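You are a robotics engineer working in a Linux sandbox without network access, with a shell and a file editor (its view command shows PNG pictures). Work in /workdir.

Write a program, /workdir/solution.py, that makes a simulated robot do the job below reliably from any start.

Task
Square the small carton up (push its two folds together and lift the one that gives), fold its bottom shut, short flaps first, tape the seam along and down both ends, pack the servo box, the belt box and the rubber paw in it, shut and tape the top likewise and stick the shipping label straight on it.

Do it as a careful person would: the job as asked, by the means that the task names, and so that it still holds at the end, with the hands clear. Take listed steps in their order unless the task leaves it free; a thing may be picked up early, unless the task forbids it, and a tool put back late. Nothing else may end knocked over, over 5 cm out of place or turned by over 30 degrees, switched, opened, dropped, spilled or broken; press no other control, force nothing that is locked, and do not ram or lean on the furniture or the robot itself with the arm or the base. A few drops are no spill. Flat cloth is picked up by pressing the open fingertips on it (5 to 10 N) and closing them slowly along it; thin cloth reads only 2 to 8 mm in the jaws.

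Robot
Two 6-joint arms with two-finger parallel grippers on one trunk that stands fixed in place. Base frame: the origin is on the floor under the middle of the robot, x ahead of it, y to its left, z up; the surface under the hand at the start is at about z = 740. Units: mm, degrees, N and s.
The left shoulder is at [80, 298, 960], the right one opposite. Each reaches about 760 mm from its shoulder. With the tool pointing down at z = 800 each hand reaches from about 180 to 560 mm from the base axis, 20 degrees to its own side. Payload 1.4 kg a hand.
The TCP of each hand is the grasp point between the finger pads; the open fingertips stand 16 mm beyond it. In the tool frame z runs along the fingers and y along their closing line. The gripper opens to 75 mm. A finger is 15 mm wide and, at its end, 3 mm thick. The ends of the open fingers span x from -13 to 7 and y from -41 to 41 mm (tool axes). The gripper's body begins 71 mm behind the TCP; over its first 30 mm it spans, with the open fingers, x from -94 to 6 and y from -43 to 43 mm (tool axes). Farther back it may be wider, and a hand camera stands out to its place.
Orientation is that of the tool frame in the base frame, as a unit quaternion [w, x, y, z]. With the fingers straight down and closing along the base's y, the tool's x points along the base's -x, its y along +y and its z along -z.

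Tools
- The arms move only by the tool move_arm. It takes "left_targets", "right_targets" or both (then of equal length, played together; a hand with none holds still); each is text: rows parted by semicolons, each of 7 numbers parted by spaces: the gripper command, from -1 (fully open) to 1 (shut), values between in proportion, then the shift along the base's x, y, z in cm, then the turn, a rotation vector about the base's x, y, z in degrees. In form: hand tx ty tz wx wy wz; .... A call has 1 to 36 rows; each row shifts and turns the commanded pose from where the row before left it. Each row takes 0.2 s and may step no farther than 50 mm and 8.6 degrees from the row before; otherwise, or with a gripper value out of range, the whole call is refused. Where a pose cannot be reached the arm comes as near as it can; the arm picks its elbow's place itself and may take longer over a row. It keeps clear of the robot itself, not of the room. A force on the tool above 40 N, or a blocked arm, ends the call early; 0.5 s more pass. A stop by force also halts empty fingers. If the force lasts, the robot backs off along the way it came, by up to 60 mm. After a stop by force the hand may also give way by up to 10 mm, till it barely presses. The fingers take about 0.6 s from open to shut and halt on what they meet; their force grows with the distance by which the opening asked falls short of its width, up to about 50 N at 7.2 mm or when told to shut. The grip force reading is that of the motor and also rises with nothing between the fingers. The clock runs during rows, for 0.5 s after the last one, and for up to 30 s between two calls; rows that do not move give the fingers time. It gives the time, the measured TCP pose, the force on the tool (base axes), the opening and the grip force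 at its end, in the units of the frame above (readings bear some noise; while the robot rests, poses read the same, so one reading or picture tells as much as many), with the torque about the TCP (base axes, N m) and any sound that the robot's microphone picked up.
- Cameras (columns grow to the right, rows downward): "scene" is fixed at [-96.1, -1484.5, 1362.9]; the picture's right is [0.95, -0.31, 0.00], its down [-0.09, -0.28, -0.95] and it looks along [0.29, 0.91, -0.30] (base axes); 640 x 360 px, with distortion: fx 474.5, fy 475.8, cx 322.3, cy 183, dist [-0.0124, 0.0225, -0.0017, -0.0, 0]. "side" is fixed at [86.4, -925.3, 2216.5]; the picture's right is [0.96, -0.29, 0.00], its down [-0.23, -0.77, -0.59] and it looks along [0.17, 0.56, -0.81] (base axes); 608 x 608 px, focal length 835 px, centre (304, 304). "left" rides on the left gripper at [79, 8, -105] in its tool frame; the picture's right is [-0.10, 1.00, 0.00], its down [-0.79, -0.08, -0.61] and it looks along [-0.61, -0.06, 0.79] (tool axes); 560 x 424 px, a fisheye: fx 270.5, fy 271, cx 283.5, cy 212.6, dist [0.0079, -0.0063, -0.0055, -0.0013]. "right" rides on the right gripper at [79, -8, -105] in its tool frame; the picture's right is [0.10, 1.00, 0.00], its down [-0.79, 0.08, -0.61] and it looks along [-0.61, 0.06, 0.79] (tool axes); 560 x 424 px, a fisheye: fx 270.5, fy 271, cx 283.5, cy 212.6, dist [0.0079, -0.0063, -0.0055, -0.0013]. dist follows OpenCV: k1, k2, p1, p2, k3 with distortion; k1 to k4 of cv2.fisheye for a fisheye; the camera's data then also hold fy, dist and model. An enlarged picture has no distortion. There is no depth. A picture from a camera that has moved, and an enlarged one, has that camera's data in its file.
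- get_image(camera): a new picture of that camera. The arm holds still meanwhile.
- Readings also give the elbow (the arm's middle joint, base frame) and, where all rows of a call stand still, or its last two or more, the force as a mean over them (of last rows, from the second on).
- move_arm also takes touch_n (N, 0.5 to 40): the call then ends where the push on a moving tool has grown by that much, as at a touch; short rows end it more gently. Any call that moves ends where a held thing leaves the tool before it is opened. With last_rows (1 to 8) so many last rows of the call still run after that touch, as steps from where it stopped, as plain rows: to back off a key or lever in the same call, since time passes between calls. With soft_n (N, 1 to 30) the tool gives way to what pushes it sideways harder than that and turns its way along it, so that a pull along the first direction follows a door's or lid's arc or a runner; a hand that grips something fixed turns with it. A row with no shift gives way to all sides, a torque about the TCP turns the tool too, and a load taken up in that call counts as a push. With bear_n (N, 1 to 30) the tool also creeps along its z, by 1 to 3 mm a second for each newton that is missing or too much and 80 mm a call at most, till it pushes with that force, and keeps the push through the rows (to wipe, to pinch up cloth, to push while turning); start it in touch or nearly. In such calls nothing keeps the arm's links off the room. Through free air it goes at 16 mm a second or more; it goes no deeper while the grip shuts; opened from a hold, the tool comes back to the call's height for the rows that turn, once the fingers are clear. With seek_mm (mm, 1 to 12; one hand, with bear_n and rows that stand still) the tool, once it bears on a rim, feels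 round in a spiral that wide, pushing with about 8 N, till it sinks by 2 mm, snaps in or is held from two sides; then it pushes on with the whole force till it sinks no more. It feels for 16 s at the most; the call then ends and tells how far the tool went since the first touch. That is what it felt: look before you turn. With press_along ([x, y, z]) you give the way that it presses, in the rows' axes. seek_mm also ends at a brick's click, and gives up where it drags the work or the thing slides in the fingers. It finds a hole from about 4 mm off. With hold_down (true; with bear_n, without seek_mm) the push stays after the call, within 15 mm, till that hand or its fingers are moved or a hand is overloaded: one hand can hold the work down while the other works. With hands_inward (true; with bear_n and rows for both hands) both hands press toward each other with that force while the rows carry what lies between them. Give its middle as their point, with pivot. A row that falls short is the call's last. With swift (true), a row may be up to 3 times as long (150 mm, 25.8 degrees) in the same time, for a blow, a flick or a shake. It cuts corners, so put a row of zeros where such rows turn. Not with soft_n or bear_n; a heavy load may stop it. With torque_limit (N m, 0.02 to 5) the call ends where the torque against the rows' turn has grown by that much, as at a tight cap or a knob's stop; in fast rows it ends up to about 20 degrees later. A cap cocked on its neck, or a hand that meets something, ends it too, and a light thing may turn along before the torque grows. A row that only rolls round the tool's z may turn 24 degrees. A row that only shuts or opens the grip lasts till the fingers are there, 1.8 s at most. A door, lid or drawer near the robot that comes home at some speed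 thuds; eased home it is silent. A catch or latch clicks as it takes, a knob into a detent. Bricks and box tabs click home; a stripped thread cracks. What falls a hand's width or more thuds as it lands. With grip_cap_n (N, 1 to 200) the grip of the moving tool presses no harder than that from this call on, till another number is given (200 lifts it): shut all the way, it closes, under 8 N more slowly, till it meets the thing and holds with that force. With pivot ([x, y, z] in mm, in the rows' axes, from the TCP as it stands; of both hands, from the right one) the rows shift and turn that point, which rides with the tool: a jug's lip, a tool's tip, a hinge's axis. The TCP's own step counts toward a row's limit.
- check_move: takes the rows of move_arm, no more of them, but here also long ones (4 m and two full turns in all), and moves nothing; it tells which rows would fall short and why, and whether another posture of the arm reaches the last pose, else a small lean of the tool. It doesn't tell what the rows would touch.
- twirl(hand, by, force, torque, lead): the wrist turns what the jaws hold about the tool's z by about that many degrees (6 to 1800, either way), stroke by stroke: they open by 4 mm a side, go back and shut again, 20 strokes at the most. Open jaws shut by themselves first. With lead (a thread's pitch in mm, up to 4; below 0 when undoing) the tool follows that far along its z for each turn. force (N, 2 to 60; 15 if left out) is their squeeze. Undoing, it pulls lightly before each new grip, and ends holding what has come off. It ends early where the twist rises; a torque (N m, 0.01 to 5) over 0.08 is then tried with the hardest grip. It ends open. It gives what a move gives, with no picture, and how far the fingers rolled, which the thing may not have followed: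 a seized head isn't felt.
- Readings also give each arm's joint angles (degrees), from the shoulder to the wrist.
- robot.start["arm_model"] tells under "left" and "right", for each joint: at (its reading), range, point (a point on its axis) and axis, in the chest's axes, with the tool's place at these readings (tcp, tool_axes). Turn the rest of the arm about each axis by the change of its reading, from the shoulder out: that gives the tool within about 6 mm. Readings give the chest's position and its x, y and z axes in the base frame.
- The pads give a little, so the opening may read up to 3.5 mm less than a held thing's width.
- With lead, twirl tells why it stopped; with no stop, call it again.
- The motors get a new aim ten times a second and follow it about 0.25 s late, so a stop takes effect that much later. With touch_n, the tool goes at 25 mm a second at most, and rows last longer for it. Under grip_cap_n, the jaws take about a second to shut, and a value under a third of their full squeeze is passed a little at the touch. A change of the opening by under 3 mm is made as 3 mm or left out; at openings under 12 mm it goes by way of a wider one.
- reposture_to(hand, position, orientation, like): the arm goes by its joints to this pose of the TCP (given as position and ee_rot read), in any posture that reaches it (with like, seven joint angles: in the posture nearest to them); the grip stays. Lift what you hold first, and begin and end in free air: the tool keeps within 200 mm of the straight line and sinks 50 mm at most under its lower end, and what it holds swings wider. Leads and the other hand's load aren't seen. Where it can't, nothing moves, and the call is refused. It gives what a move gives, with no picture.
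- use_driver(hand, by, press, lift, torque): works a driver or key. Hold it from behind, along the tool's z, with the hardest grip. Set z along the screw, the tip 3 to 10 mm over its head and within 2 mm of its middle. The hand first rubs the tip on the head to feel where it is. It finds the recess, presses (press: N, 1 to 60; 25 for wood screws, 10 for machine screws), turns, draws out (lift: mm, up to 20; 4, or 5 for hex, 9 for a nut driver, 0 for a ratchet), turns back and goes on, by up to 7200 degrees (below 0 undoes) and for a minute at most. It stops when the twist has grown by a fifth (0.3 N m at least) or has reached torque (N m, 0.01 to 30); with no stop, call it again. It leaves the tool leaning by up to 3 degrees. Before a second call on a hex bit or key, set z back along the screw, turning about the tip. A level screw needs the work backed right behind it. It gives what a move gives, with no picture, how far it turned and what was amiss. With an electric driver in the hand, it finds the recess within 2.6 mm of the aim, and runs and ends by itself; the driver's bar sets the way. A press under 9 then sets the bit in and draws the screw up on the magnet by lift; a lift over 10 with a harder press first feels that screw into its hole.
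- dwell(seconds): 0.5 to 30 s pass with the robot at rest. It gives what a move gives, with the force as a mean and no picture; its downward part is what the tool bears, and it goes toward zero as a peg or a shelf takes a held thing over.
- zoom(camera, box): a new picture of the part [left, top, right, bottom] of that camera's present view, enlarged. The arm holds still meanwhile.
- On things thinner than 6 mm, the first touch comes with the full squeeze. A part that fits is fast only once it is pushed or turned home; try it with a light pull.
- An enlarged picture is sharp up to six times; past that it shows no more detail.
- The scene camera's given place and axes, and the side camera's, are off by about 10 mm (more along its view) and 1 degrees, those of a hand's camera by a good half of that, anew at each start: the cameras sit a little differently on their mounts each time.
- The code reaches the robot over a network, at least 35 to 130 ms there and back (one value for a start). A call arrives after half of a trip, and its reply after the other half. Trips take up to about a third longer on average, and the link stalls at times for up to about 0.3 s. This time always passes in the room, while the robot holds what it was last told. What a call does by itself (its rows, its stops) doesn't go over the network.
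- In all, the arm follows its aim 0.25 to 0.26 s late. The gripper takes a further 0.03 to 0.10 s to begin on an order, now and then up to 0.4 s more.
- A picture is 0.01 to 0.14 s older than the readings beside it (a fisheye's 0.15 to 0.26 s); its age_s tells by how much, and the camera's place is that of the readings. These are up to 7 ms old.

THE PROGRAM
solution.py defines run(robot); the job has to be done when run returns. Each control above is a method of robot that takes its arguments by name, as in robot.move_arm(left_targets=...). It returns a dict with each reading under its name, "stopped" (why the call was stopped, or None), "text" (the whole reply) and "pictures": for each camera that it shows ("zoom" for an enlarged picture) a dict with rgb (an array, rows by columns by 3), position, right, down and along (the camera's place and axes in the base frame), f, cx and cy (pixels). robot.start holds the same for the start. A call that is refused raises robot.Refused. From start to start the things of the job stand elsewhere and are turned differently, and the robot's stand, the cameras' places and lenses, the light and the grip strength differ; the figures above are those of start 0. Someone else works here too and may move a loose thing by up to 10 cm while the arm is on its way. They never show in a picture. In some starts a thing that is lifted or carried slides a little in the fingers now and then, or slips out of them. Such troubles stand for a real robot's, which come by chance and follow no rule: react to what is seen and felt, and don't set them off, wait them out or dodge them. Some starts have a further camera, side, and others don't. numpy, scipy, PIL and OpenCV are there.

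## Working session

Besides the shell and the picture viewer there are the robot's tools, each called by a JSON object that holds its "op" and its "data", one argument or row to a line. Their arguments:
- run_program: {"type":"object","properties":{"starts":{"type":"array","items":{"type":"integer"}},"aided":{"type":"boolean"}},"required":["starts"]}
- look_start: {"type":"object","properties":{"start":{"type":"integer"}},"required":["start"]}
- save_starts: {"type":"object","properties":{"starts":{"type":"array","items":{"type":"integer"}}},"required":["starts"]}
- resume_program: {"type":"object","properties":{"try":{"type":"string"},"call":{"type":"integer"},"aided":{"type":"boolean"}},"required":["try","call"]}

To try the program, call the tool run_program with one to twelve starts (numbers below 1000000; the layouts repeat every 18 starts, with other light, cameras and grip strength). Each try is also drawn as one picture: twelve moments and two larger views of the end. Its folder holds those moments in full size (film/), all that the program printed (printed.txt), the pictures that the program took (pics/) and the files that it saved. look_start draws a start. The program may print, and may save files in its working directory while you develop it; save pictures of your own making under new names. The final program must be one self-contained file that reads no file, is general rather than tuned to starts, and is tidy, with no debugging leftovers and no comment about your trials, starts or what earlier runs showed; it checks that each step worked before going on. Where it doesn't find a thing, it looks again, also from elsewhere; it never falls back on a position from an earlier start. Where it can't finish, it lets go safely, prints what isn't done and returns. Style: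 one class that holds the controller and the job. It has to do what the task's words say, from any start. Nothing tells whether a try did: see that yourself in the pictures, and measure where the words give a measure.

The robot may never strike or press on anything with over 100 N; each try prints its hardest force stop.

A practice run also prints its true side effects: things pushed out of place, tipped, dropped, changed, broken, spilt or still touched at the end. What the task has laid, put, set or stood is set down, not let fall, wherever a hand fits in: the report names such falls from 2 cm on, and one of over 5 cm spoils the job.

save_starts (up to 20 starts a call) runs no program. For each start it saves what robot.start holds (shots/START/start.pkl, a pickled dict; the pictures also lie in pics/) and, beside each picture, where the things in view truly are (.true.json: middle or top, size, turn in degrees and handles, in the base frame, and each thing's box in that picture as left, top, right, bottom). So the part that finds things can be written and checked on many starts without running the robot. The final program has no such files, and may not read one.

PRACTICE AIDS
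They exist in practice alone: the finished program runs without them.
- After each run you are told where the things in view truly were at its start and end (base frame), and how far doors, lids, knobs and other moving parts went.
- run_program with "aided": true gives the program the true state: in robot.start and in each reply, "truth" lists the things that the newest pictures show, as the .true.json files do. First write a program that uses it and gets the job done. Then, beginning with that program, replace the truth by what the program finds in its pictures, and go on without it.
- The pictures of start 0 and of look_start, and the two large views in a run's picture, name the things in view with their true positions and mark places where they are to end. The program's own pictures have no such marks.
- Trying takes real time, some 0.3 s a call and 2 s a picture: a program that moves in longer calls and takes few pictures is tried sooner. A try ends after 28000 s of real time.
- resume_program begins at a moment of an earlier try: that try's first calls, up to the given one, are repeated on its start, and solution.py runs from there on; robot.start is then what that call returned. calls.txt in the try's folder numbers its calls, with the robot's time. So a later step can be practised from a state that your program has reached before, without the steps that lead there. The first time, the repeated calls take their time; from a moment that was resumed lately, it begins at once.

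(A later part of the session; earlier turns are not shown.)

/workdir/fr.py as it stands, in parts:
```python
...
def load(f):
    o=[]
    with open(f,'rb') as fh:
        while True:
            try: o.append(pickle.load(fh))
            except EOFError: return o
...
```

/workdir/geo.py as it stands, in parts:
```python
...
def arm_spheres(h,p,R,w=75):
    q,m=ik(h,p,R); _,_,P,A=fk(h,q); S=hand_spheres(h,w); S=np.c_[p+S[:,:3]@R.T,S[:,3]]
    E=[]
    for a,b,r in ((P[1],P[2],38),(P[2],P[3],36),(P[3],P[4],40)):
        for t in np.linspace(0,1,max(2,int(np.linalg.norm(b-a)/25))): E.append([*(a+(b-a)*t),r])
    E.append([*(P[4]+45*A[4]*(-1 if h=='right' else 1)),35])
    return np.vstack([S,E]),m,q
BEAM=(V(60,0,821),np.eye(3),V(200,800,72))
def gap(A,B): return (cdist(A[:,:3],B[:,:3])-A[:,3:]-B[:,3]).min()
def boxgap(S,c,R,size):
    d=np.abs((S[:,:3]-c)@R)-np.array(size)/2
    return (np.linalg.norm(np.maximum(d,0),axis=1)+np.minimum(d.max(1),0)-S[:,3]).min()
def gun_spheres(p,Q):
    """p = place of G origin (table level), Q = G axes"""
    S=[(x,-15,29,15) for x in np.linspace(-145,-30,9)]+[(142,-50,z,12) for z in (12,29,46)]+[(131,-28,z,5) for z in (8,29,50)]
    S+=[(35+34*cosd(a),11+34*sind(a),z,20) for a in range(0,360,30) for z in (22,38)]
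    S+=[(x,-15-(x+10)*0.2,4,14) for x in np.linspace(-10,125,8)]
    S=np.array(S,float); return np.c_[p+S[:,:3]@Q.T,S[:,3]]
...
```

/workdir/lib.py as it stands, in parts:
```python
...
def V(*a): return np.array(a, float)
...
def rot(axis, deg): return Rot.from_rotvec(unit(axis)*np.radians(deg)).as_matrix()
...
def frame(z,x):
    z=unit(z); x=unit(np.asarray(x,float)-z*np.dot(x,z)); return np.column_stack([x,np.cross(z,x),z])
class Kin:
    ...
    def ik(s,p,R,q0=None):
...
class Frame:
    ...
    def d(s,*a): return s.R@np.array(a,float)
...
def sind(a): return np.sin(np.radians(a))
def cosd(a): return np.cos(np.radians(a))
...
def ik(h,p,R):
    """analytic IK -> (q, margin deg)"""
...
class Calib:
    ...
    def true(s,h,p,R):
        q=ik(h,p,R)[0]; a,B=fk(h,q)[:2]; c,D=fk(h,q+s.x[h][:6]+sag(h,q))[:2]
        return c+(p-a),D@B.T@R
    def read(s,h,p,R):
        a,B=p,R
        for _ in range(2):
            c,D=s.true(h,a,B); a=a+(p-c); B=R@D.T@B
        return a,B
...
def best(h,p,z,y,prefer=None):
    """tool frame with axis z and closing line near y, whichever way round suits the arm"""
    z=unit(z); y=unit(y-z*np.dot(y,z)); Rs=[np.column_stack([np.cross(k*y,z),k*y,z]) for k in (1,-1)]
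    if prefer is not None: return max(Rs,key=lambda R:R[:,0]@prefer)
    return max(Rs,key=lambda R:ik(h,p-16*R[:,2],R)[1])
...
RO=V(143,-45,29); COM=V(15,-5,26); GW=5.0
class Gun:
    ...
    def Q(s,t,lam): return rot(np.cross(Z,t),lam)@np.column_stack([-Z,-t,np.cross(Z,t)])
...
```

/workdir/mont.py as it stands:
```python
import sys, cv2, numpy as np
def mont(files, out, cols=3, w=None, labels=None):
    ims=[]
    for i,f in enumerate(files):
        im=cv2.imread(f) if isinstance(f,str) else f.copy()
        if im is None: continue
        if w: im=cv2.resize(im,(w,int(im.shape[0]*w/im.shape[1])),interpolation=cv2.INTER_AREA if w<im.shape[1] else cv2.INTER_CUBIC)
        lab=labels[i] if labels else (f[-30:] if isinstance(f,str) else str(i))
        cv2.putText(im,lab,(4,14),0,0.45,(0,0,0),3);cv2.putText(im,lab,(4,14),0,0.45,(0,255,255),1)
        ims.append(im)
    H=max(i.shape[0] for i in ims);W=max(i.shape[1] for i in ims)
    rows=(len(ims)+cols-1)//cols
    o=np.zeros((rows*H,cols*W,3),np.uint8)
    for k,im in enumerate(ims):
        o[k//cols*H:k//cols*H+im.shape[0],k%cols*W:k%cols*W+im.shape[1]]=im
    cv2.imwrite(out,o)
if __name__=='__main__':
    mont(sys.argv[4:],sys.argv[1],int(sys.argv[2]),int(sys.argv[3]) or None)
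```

View /workdir/v/a.png

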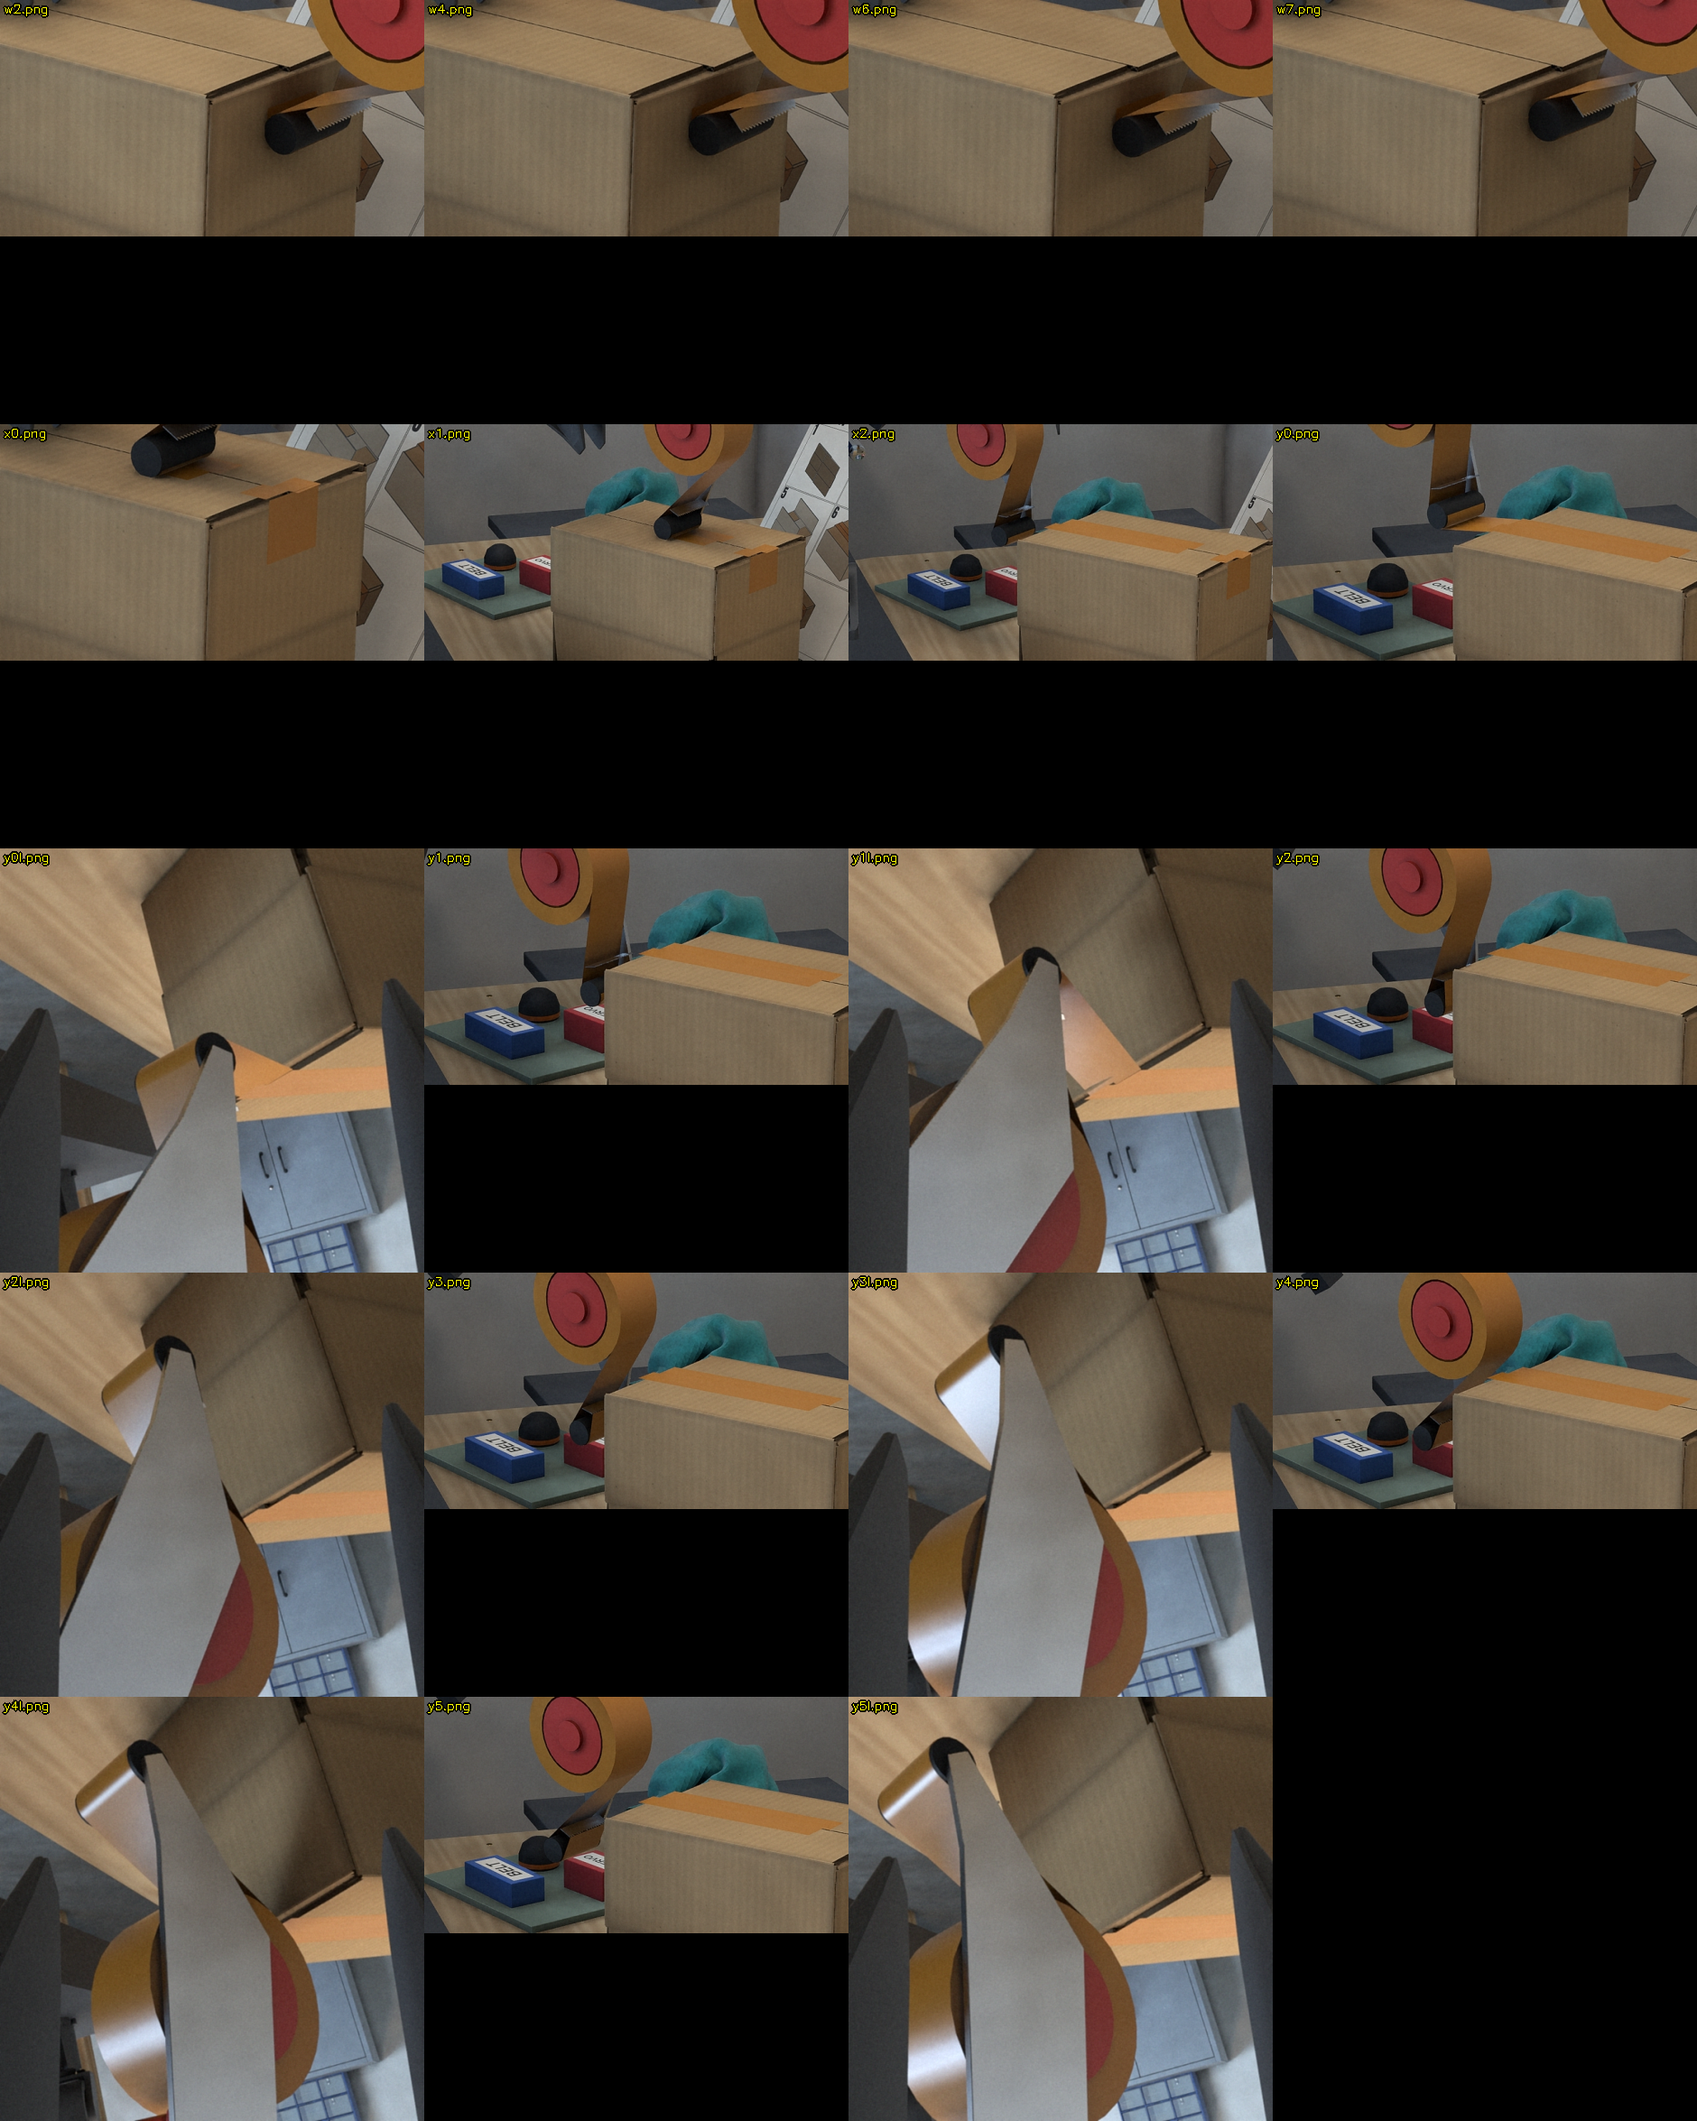

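```bash
cd /workdir && python3 mont.py v/a.png 2 900 runs/046_start0/x0.png runs/046_start0/x2.png runs/046_start0/y1.png runs/046_start0/y5.png runs/046_start0/y1l.png runs/046_start0/y5l.png
```

```text
(no output)
```

View /workdir/v/a.png

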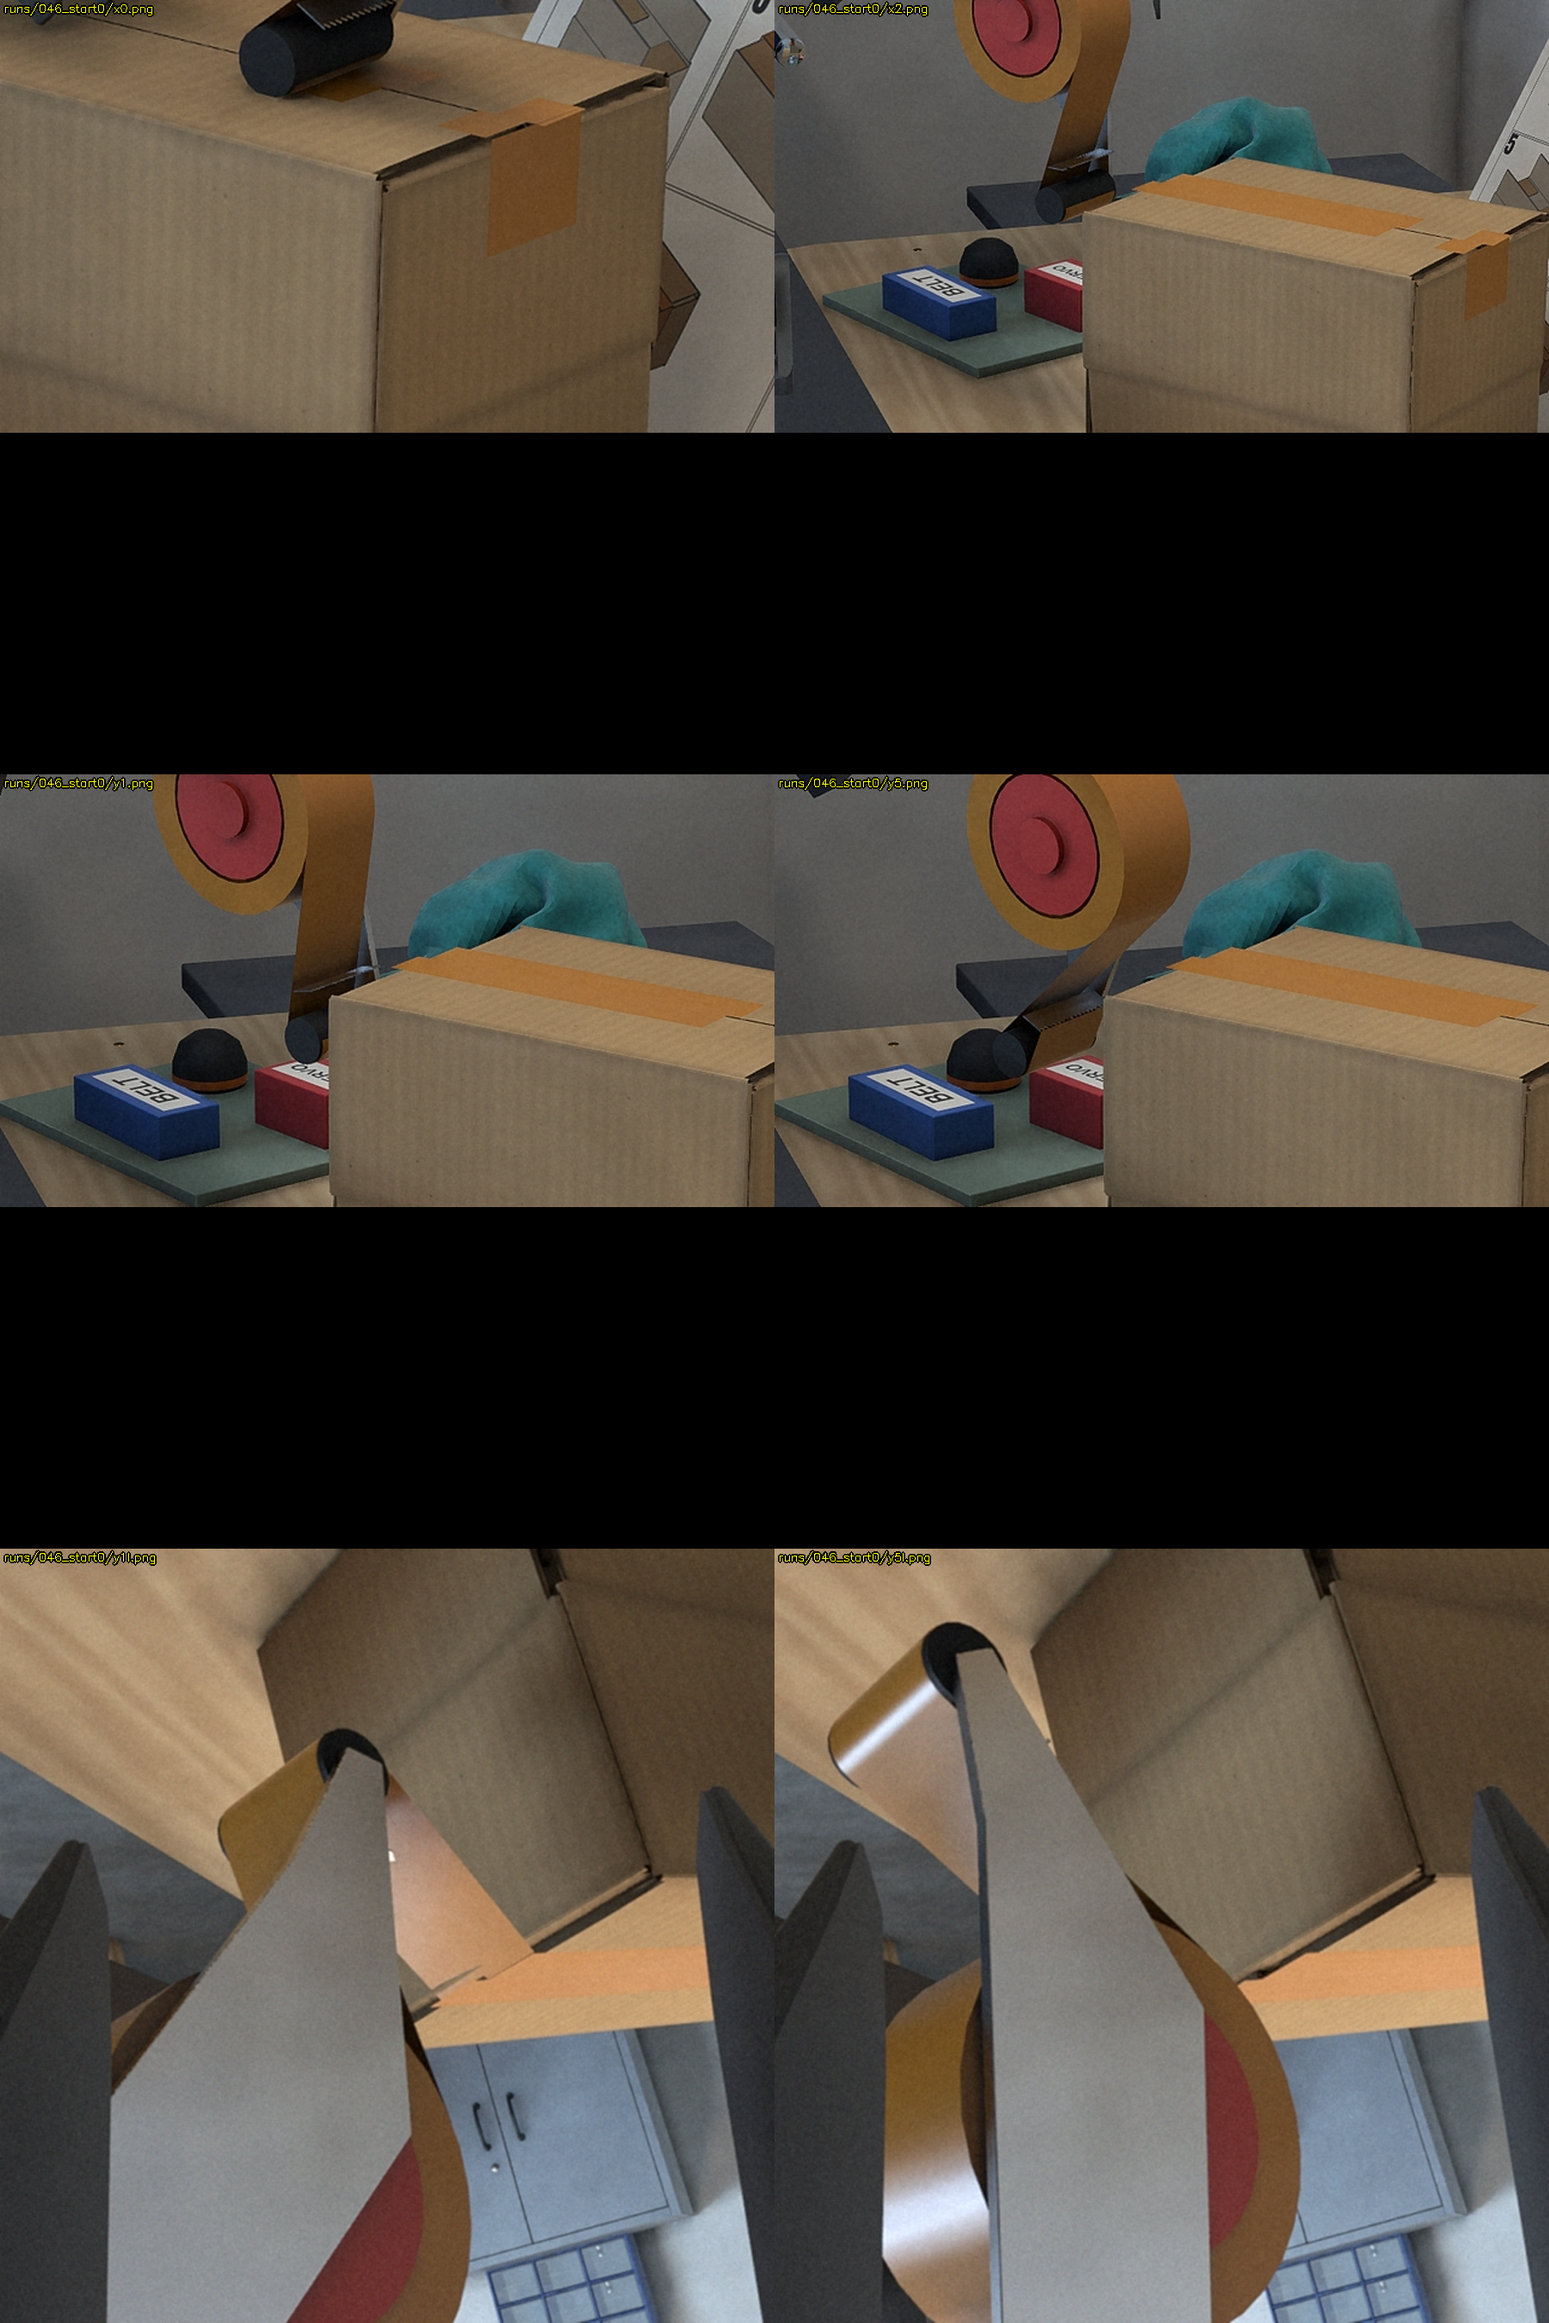

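```bash
cd /workdir && cat > txt.py <<'E'
import sys,pickle,glob
run=glob.glob(f'/workdir/runs/{sys.argv[1]}*')[0]; seen=set()
with open(run+'/log.pkl','rb') as f:
    while True:
        try: tag,c,r=pickle.load(f)
        except EOFError: break
        for l in r['text'].split('\n'):
            if l and not l.startswith(('left_','right_','time','chest')): print(r['time'],l[:200])
E
python3 txt.py 046 | head -30; python3 txt.py 045 | head; python3 - <<'E'
import pickle
with open('/workdir/runs/046_start0/log.pkl','rb') as f:
    for i in range(22): tag,c,r=pickle.load(f)
print(r['text']); print(r.keys())
E
```

```text
230.8 left joints allow a turn about the tool's z of: [110.0, -130.0]
230.8 heard: rip
231.7 left joints allow a turn about the tool's z of: [110.0, -130.0]
233.5 right joints allow a turn about the tool's z of: [120.0, -110.0]
234.6 right joints allow a turn about the tool's z of: [110.0, -120.0]
236.8 right joints allow a turn about the tool's z of: [110.0, -120.0]
239.6 right joints allow a turn about the tool's z of: [110.0, -120.0]
242.3 right joints allow a turn about the tool's z of: [110.0, -130.0]
245.9 right joints allow a turn about the tool's z of: [110.0, -120.0]
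248.9 right joints allow a turn about the tool's z of: [120.0, -110.0]
248.9 heard: rip, rip
251.4 right joints allow a turn about the tool's z of: [120.0, -110.0]
254.7 right joints allow a turn about the tool's z of: [130.0, -100.0]
254.7 heard: snap, rip
256.9 right joints allow a turn about the tool's z of: [130.0, -100.0]
256.9 heard: rip
259.9 left joints allow a turn about the tool's z of: [100.0, -130.0]
262.6 left joints allow a turn about the tool's z of: [0.0, -240.0]
265.5 right joints allow a turn about the tool's z of: [130.0, -100.0]
265.5 heard: rip, rip
268.5 right joints allow a turn about the tool's z of: [140.0, -90.0]
268.5 heard: rip
271.1 right joints allow a turn about the tool's z of: [140.0, -90.0]
272.7 right joints allow a turn about the tool's z of: [150.0, -80.0]
273.9 right joints allow a turn about the tool's z of: [160.0, -80.0]
275.9 right joints allow a turn about the tool's z of: [160.0, -80.0]
277.6 right joints allow a turn about the tool's z of: [150.0, -80.0]
280.0 right joints allow a turn about the tool's z of: [140.0, -90.0]
280.0 heard: snap
282.7 right joints allow a turn about the tool's z of: [130.0, -100.0]
231.5 left joints allow a turn about the tool's z of: [110.0, -130.0]
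232.3 left joints allow a turn about the tool's z of: [110.0, -130.0]
234.0 right joints allow a turn about the tool's z of: [130.0, -100.0]
236.7 right joints allow a turn about the tool's z of: [150.0, -70.0]
237.7 right joints allow a turn about the tool's z of: [150.0, -70.0]
241.0 right joints allow a turn about the tool's z of: [150.0, -80.0]
241.0 heard: rip
244.8 right joints allow a turn about the tool's z of: [150.0, -80.0]
244.8 heard: rip
247.2 right joints allow a turn about the tool's z of: [150.0, -80.0]
time: 280.0
left_position: [413.2, 253.3, 973.1]
left_ee_rot: [0.282, 0.746, 0.571, -0.192]
left_wrist_force: [-2.0, -0.8, 0.6]
left_moment: [0.07, -0.02, 0.0]
left_width: 75.1
left_finger_force: 0.1
left_joint angles: [-4.6, 14.5, 0.0, 92.5, 74.2, 50.1, -110.2]
left_elbow: [145.9, 306.9, 1216.0]
right_position: [289.9, 175.0, 1043.1]
right_ee_rot: [0.63, -0.4, 0.657, -0.108]
right_wrist_force: [0.3, 6.0, -3.9]
right_moment: [0.23, 0.15, 0.02]
right_width: 21.8
right_finger_force: 49.1
right_joint angles: [80.7, 26.2, 0.0, 92.6, -9.1, 147.5, -24.1]
right_elbow: [81.9, -165.1, 1197.2]
right joints allow a turn about the tool's z of: [140.0, -90.0]
chest position: [-0.1, -0.0, 959.9]
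chest axes: [[1.0, 0.0, 0.0], [0.0, 1.0, 0.0], [0.0, 0.0, 1.0]]
heard: snap
dict_keys(['stopped', 'text', 'time', 'left_position', 'left_ee_rot', 'left_wrist_force', 'left_moment', 'left_width', 'left_finger_force', 'left_joint angles', 'left_elbow', 'right_position', 'right_ee_rot', 'right_wrist_force', 'right_moment', 'right_width', 'right_finger_force', 'right_joint angles', 'right_elbow', "right joints allow a turn about the tool's z of", 'chest position', 'chest axes', 'heard'])
```

```bash
cd /workdir
cat top.py; python3 txt.py 045 | grep heard; python3 - <<'E'
import json,glob
for S in range(18):
    T={}
    for f in glob.glob(f'/workdir/shots/{S}/pics/*.true.json'):
        for t in json.load(open(f))['things']: T[t['name']]=t
    print(S,*[f"{k[:7]}{[int(x) for x in T[k]['centre'][:2]]}{int(T[k]['yaw'])}" for k in ('small carton','order board','label feeder','belt box','servo box','rubber paw') if k in T],[k for k in T if 'carton' not in k and k not in ('order board','label feeder','belt box','servo box','rubber paw','shipping label')])
E
```

```text
exec(open('geo.py').read())
import glob
out=[];k=0.27
for S in range(18):
    st=pickle.load(open(f'shots/{S}/start.pkl','rb')); P=st['pictures']; c=Cam(P.get('side') or P['scene'])
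    im=c.ortho((850,550,742),(0,-1/k,0),(-1/k,0,0),int(1300*k),int(750*k))[:,:,::-1].copy(); px=lambda p:(int((550-p[1])*k),int((850-p[0])*k))
    T={}
    for f in glob.glob(f'shots/{S}/pics/*.true.json'):
        for t in json.load(open(f))['things']: T[t['name']]=t
    for n,t in T.items():
        if 'size' in t and 'centre' in t:
            a,b=t['size'][0]/2,t['size'][1]/2; box=(-110,260,-121,121) if n=='small carton' else (-a,a,-b,b); F=Frame(t['centre'],t['yaw'])
            cv2.polylines(im,[np.array([px(F.p(box[i],box[j],0)) for i,j in((0,2),(1,2),(1,3),(0,3))])],True,(255,0,255),1)
    cv2.rectangle(im,px((600,0)),px((300,-300)),(0,255,0),1); cv2.putText(im,str(S),(3,16),0,0.6,(0,255,255),2); out.append(im)
    f=lambda n:('%d,%d/%d'%(*T[n]['centre'][:2],T[n]['yaw']) if n in T else '-')
    print(S,'side' in P,*[f(n) for n in('small carton','order board','label feeder','red tape gun','carton leaflet')],[n for n in T if 'carton' not in n and n not in('order board','label feeder','red tape gun','servo box','belt box','rubber paw','shipping label')])
out+=[out[0]*0]*2
cv2.imwrite('v/a.png',np.vstack([np.hstack(out[i:i+4]) for i in range(0,20,4)]))
241.0 heard: rip
244.8 heard: rip
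254.5 heard: rip
258.3 heard: rip
267.9 heard: rip
271.7 heard: rip
274.3 heard: rip
280.2 heard: rip
283.8 heard: rip
0 small c[419, -71]-84 order b[335, 271]111 label f[567, 205]-98 belt bo[294, 255]109 servo b[389, 236]114 rubber [350, 333]-69 []
1 small c[496, -90]-97 order b[373, 183]77 label f[582, 227]-91 belt bo[330, 193]75 servo b[398, 124]80 rubber [419, 226]-103 []
2 small c[511, -93]-179 belt bo[352, 130]145 servo b[440, 171]150 rubber [352, 226]-33 []
3 small c[519, -22]-100 order b[445, 210]171 label f[628, 256]-90 belt bo[438, 167]169 servo b[502, 239]174 rubber [399, 254]-9 []
4 small c[509, 44]-93 order b[396, 305]91 label f[611, 303]-91 belt bo[352, 305]89 servo b[435, 254]94 rubber [431, 358]-89 []
5 order b[378, 265]-90 belt bo[422, 265]-92 servo b[340, 317]-87 rubber [342, 213]90 []
6 small c[481, -59]-98 order b[383, 272]66 label f[603, 176]-95 belt bo[343, 290]64 servo b[397, 209]69 rubber [437, 305]-114 []
7 small c[489, -31]-83 order b[431, 261]-94 belt bo[475, 258]-96 servo b[396, 315]-91 rubber [391, 212]86 []
8 order b[438, 334]75 label f[668, 325]-92 belt bo[395, 345]73 servo b[461, 274]78 rubber [486, 375]-105 []
9 small c[492, 29]-93 order b[443, 334]-9 label f[660, 328]-93 belt bo[450, 377]-11 servo b[386, 305]-6 rubber [489, 290]171 []
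10 small c[418, -88]-109 order b[329, 161]-176 belt bo[332, 118]-178 servo b[379, 203]-173 rubber [275, 194]4 []
11 order b[372, 187]95 belt bo[328, 183]93 servo b[414, 138]98 rubber [403, 242]-85 []
12 order b[459, 270]-95 label f[671, 189]-92 belt bo[503, 267]-97 servo b[426, 325]-92 rubber [419, 222]85 []
13 small c[450, -66]-80 order b[381, 245]75 label f[582, 226]-64 belt bo[338, 256]73 servo b[404, 185]78 rubber [429, 286]-105 []
14 small c[509, -70]-68 order b[420, 221]-86 label f[593, 205]-92 belt bo[464, 225]-88 servo b[378, 270]-83 rubber [388, 167]94 []
15 small c[447, -85]-97 order b[416, 243]-89 belt bo[460, 244]-91 servo b[377, 294]-86 rubber [381, 190]91 []
16 small c[433, 27]-89 order b[343, 358]4 label f[533, 310]-87 belt bo[340, 402]2 servo b[294, 316]7 rubber [397, 326]-176 []
17 small c[496, 32]-106 order b[413, 367]84 belt bo[369, 372]82 servo b[446, 312]87 rubber [454, 416]-96 []
```

```bash
cd /workdir && python3 top.py >/dev/null
```

```text
(no output)
```

View /workdir/v/a.png

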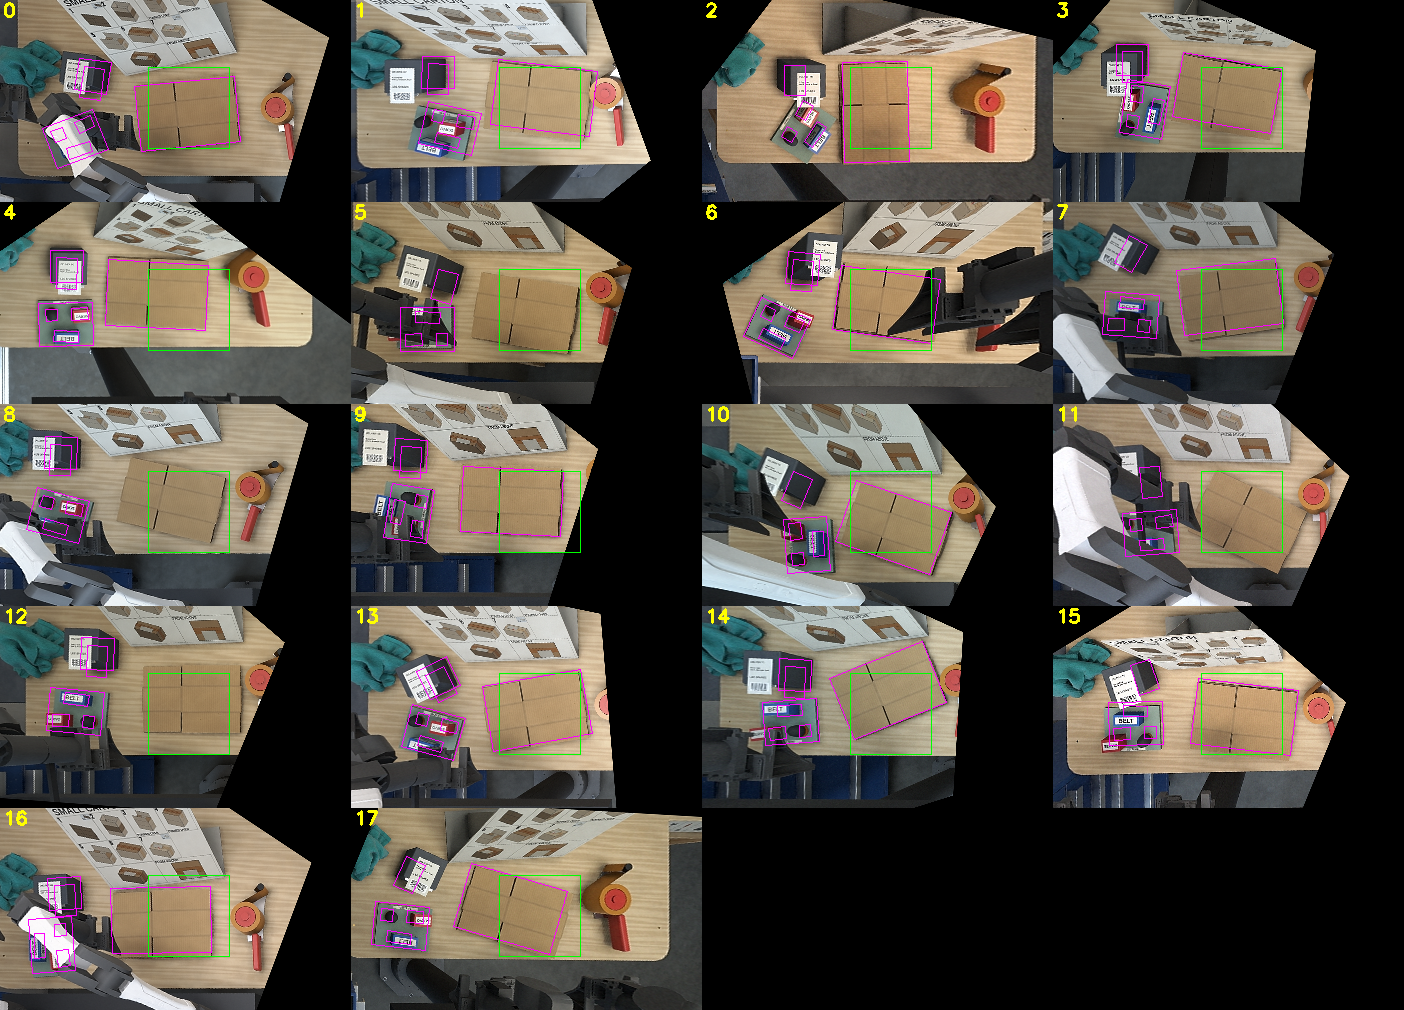

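```bash
cd /workdir && cat > st1.py <<'E'
exec(open('geo.py').read())
def gunpose(B,x,z,lam,tau,gx=-70):
    t=B.d(-1,0,0); Q=rot(np.cross(Z,t),lam)@np.column_stack([-Z,-t,np.cross(Z,t)]); P=B.p(x,0,z)
    Rg=frame(V(sind(tau),0,-cosd(tau)),V(1,0,0)); p=P+Q@(V(gx,-15,20)-RO)
    S,m,q=arm_spheres('right',p,Q@Rg,22); return np.vstack([S,gun_spheres(P-Q@RO,Q)]),m,q
for tau in (15,):
 for yaw in (-60,-45,-30,-15):
  for c in ((400,-60),(480,-60),(400,20),(480,20)):
   o=f'tau {tau} yaw {yaw} c {c}:'
   for H in (175,100):
    B=Frame((*c,740),yaw)
    path=[(126,H-40,0),(126,H,0),(100,H+12,15),(50,H+12,20),(0,H+12,30),(-50,H+12,40),(-110,H+12,50),(-126,H-10,52),(-126,H-50,52),(-130,H-55,32)]
    G=[gunpose(B,*w,tau) for w in path]; res=[]
    for xl in (-80,-30,30):
      for a in (15,30,45,60):
        for b in (-15,0,20,40):
          for yy in (B.d(1,0,0),B.d(0,1,0)):
           for pr in (1,-1):
            P=B.p(xl,55,H); z=-Z+B.d(np.tan(np.radians(b)),-np.tan(np.radians(a)),0); R=best('left',P,z,yy,B.d(1,1,0)*pr)
            p=P-16*R[:,2]
            if ik('left',p,R)[1]<5: continue
            S,m,q=arm_spheres('left',p,R,0)
            if (S[:,2]-S[:,3])[S[:,3]>8].min()<740+H+5: continue
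            res.append((min(gap(S[S[:,3]>8],g[0]) for g in G[3:]),xl,a,b))
    o+=f"  H{H} m={[int(G[i][1]) for i in (0,2,6,8,9)]} beam {int(min(boxgap(g[0],*BEAM) for g in G))} left {np.round(max(res)).astype(int) if res else None}"
   print(o)
E
time python3 st1.py
```

```text
tau 15 yaw -60 c (400, -60):  H175 m=[55, 62, 25, 23, 34] beam 65 left [-11 -80  15  40]  H100 m=[42, 45, 25, 23, 34] beam 48 left [  5 -80  30  40]
tau 15 yaw -60 c (480, -60):  H175 m=[64, 76, 34, 32, 44] beam 65 left [-30 -80  15  40]  H100 m=[60, 60, 34, 32, 44] beam 65 left [ -6 -80  30  40]
tau 15 yaw -60 c (400, 20):  H175 m=[59, 70, 24, 22, 32] beam 65 left [-35 -80  15  40]  H100 m=[45, 54, 24, 22, 32] beam 48 left [-42 -80  15  40]
tau 15 yaw -60 c (480, 20):  H175 m=[75, 68, 23, 29, 40] beam 65 left [-43 -80  15  40]  H100 m=[63, 68, 32, 30, 40] beam 65 left [-44 -80  15  40]
tau 15 yaw -45 c (400, -60):  H175 m=[49, 66, 34, 31, 45] beam 65 left [ 22 -80  45  20]  H100 m=[49, 50, 34, 31, 43] beam 44 left [ 28 -80  45  20]
tau 15 yaw -45 c (480, -60):  H175 m=[48, 64, 46, 43, 58] beam 65 left [ 15 -80  30  40]  H100 m=[48, 64, 46, 41, 48] beam 65 left [ 15 -30  30  40]
tau 15 yaw -45 c (400, 20):  H175 m=[61, 73, 34, 32, 44] beam 65 left [ -8 -80  15  40]  H100 m=[57, 57, 34, 32, 44] beam 44 left [ -7 -80  30  40]
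tau 15 yaw -45 c (480, 20):  H175 m=[58, 63, 44, 41, 54] beam 65 left [ -7 -80  30  40]  H100 m=[58, 73, 44, 41, 54] beam 65 left [ 12 -80  30  40]
tau 15 yaw -30 c (400, -60):  H175 m=[36, 49, 44, 35, 38] beam 65 left [ 53 -80  60   0]  H100 m=[36, 49, 32, 28, 26] beam 43 left [ 53 -80  60   0]
tau 15 yaw -30 c (480, -60):  H175 m=[35, 46, 45, 36, 42] beam 65 left [ 52 -80  60  20]  H100 m=[35, 46, 33, 28, 30] beam 65 left [ 52 -80  60  20]
tau 15 yaw -30 c (400, 20):  H175 m=[46, 61, 46, 42, 53] beam 65 left [ 52 -30  60  20]  H100 m=[46, 61, 46, 39, 43] beam 43 left [ 51 -80  60  20]
tau 15 yaw -30 c (480, 20):  H175 m=[37, 53, 58, 54, 57] beam 65 left [ 34 -80  45  20]  H100 m=[43, 56, 51, 37, 47] beam 65 left [ 41 -80  60  20]
tau 15 yaw -15 c (400, -60):  H175 m=[25, 34, 30, 17, 27] beam 65 left [ 53 -80  60   0]  H100 m=[25, 34, 15, 6, 12] beam 27 left [ 53 -80  60   0]
tau 15 yaw -15 c (480, -60):  H175 m=[-43, 31, 32, 18, 32] beam 65 left [ 53 -80  60   0]  H100 m=[24, 31, 17, 7, 18] beam 65 left [ 53 -80  60   0]
tau 15 yaw -15 c (400, 20):  H175 m=[33, 44, 42, 31, 38] beam 65 left [ 53 -80  60   0]  H100 m=[33, 44, 29, 24, 26] beam 27 left [ 53 -80  60   0]
tau 15 yaw -15 c (480, 20):  H175 m=[-62, 37, 43, 32, 43] beam 65 left [ 53 -80  60   0]  H100 m=[21, 40, 31, 24, 31] beam 65 left [ 53 -80  60   0]
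real	0m4.039s
user	0m4.200s
sys	0m0.032s
```

```bash
cd /workdir
cat e_fold.py; echo ------; cat e_stand.py; echo -----; cat e_square.py; echo ----; tail -30 runs/021_start0/solution.py
```

```text
def run(robot):
    d=Dev(robot); d.pic('scene')
    def look(n,w=120):
        d.zoom('scene',[320-w,160-w*0.56,320+w,160+w*0.56],n); d.angles(n)
    def hold(B,up=0):
        R=B.R@frame(V(0,sind(35),-cosd(35)),V(0,-1,0)); return B.p(-111,-25,226+up),R,None
    B=Frame((385,0,740),-90); d.path(L=[hold(B,12)],v=15,w=4)
    B1=Frame((410,-55,740),-66); d.path(L=[hold(B1,12),hold(B1,0)],v=15,w=4); d.grip('left',-0.3); d.path(L=[hold(B1,50)]); look('a0')
    B1=Frame((430,-45,740),-60)
    B=mid(d,B1); print(B.o); fold(d,B,False,[-22,0,15,30,45,60,75,90,105,120,135,150,162,172],look,'s',back=(150,130,110,85,60),hold=2); look('sx')
    B=mid(d,B1)
    fold(d,B,True,[-22,0,15,30,45,60,75,85],look,'l',back=(65,45),hold=3); look('lx')
------
def run(robot):
    d=Dev(robot)
    t=d.truth['small carton']; C=Frame((t['centre'][0]-2,t['centre'][1],740),t['yaw'])
    def look(n,w=120):
        d.zoom('scene',[330-w,165-w*0.56,330+w,165+w*0.56],n); d.angles(n); d.brief(('right',))
    l=d.pose('left')[1]; r=d.pose('right')[1]
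    d.path(L=[(tipto(C.p(10,-112,45),l),l),(tipto(C.p(10,-135,70),l),l),(tipto(C.p(-30,-155,235),l),l)],R=[(C.p(60,-45,230),r),(C.p(150,-45,230),r),(V(330,-380,930),DOWN)],v=25); d.sync('left'); d.sync('right')
    def pusher(F,x,z):
        R=frame(F.d(sind(35),0,-cosd(35)),F.d(0,-1,0)); return tipto(F.p(x,-95,z),R),R,1
    W=[pusher(C,-135,200),pusher(C,-130,60),pusher(C,-128,14),pusher(C,-116,14)]; d.path(L=W); W=[]; F=C; yaw=t['yaw']
    for k in range(8):
        F=Frame(F.p(np.radians(4)*88**2/95,0,0),yaw:=yaw+4); W.append(pusher(F,-116,14))
    d.path(L=W,v=12); d.path(L=[pusher(F,-140,25),pusher(F,-160,200),(V(330,200,950),DOWN)]); print('plan',F.o,yaw); look('p')
    e=32; pp=V(111,-104,-5)
    def pose(c,phi,th,back=0,up=0):
        B=Rz(phi)@Rx(-th); c=V(c[0],c[1],740+121*sind(th)+78.5*cosd(th)+up); R=B@frame(V(0,cosd(e),-sind(e)),V(0,-1,0))
        return c+B@pp-back*R[:,2],R
    t=d.truth['small carton']; c=V(t['centre'][0]-2,t['centre'][1]); phi=t['yaw']
    if phi<-80: c=F.o[:2]; phi=yaw
    pp[0]+=70*cosd(max(60,d.truth['left wall']['now']))
    p,R=pose(c,phi,0,45)
    d.path(R=[(p+V(0,0,100),R,0),(p,R,0)]); d.settle('right',p,R,1)
    off=d.cmd['right'][0]-p
    def go(*W,**kw): d.path(R=[(w[0]+off,w[1]) for w in W],**kw)
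    go(pose(c,phi,0),v=12,w=5); d.grip('right',1,tag='grip'); look('a0')
    go(pose(c,phi-5,15,0,8),v=10,w=4); look('a1')
    go(pose((400,-80),-85,45,0,20),v=10,w=4); look('a2')
    go(pose((380,-80),-110,70,0,20),v=10,w=4); look('a3')
    go(pose((380,-80),-135,90,0,20),v=10,w=4); look('a4')
    d.wait(1); f0=np.array(d.last['right_mean force']); print(d.last['right_moment'])
    go(pose((380,-80),-135,90),v=5); look('a6'); d.wait(1); print(f0,d.last['right_mean force'])
-----
def run(robot):
    d=Dev(robot)
    t=d.truth['small carton']; C=Frame((t['centre'][0]-2,t['centre'][1],740),t['yaw'])
    S=Cam(robot.start['pictures']['scene'])
    def look(n,at,w=80):
        u=S.proj(at)[0]; d.zoom('scene',[u[0]-w,u[1]-w*0.56,u[0]+w,u[1]+w*0.56],n); d.angles(n); tips()
    def tips(): print('   tips',L.at(),R.at(),'F',L.F(),R.F())
    l=frame(C.d(0,sind(28),-cosd(28)),C.d(-1,0,0)); r=frame(C.d(-sind(30),0,-cosd(30)),C.d(0,-1,0))
    L=Tool(d,'left',C,l,(0,0,16),1); R=Tool(d,'right',C,r,lowfinger(r),-1)
    R.go(275,-100,150)
    d.path(L=[L.wp(10,-145,100),L.wp(10,-145,20)],R=[R.wp(275,-100,100),R.wp(275,-100,20)])
    d.path(L=[L.wp(10,-145,0,(0,0,-4))],R=[R.wp(275,-100,0,(0,0,-4))],v=10); at=C.p(70,-50,80); z=L.at()[2]
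    L.go(10,-145,z+8); R.go(275,-100,0)
    L.servo((10,-145,z+6),(10,-112,z+5),7)
    L.go(10,-112,z+3,F=(0,1,-8),v=4)
    def arc(a,b,f=4):
        W=[]
        for th in np.linspace(a,b,int(abs(b-a)/4)+2):
            W.append(R.wp(108+150*cosd(th),-95,150*sind(th)-3,(-f*max(0,1-th/60)-0.5*sind(th),0,cosd(th))))
        d.path(R=W,v=12)
    d.path(R=[R.wp(258,-100,2,(-4,0,0))],v=4); arc(2,11); look('a0',at)
    if d.truth['left wall']['now']<5: return
    arc(11,40); look('a2',at); arc(40,10,2); look('a3',at)
    arc(10,90); look('a4',at); arc(90,40,0); look('a5',at)
    arc(40,115,2); look('a6',at); arc(115,70,0); look('a7',at); d.wait(10); look('a8',at)
----
class Tool:
    """a point of a hand, driven in a local frame with a force feed-forward"""
    def __init__(s,d,h,C,R,off,g): s.d=d; s.h=h; s.C=C; s.R=R; s.off=np.array(off,float); s.g=g; s.bias=np.zeros(3)
    def wp(s,x,y,z,F=(0,0,0),R=None,g=None):
        R=s.R if R is None else R; P=s.C.p(x,y,z); s.aim=V(x,y,z)
        return (*loaded(s.h,P+s.C.d(*s.bias)-R@s.off,R,s.C.d(*F),P),s.g if g is None else g)
    def go(s,*a,F=(0,0,0),R=None,g=None,**kw): return s.d.path(**{s.h[0].upper():[s.wp(*a,F,R,g)]},**kw)
    def at(s): p,R=s.d.pose(s.h); return s.C.inv(p+R@s.off)
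    def F(s): return s.C.R.T@np.array(s.d.last[s.h+'_wrist_force'])
    def servo(s,a,b,n,axes=(0,0,1),gain=0.8,say=False):
        for k in range(n):
            s.go(*(np.array(a,float)+(np.array(b,float)-a)*(k+1)/n),v=10); e=s.aim-s.at(); s.bias+=gain*e*np.array(axes)
            if say: print('     ',s.at(),s.bias)
def lowfinger(R): return V(0,-np.sign(R[2,1])*39,16)

def run(robot):
    d=Dev(robot)
    t=d.truth['small carton']; C=Frame((t['centre'][0]-2,t['centre'][1],740),t['yaw'])
    def look(n,w=110):
        d.zoom('scene',[330-w,185-w*0.56,330+w,185+w*0.56],n); d.angles(n); print('    ',R.at(),R.F())
    r=frame(C.d(-sind(30),0,-cosd(30)),C.d(0,-1,0)); R=Tool(d,'right',C,r,lowfinger(r),-1)
    def P(th,dr=-12,dn=0): return R.wp(112+(150+dr)*cosd(th)+dn*sind(th),-40,(150+dr)*sind(th)+3-dn*cosd(th))
    def arc(a,b): d.path(R=[P(th) for th in np.linspace(a,b,int(abs(b-a)/5)+2)],v=15)
    def off(): p=R.at(); R.go(p[0]+10,p[1],max(p[2]+40,175),v=15)
    off(); look('a0'); d.wait(5); look('a1')
    for top in (125,140,155):
        th=d.truth['left wall']['now']-8
        d.path(R=[R.wp(112+150*cosd(th),-40,178),P(th)]); arc(th,top); look(f'b{top}'); arc(top,top-25); off(); look(f'c{top}')
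    d.wait(20); look('d')
```

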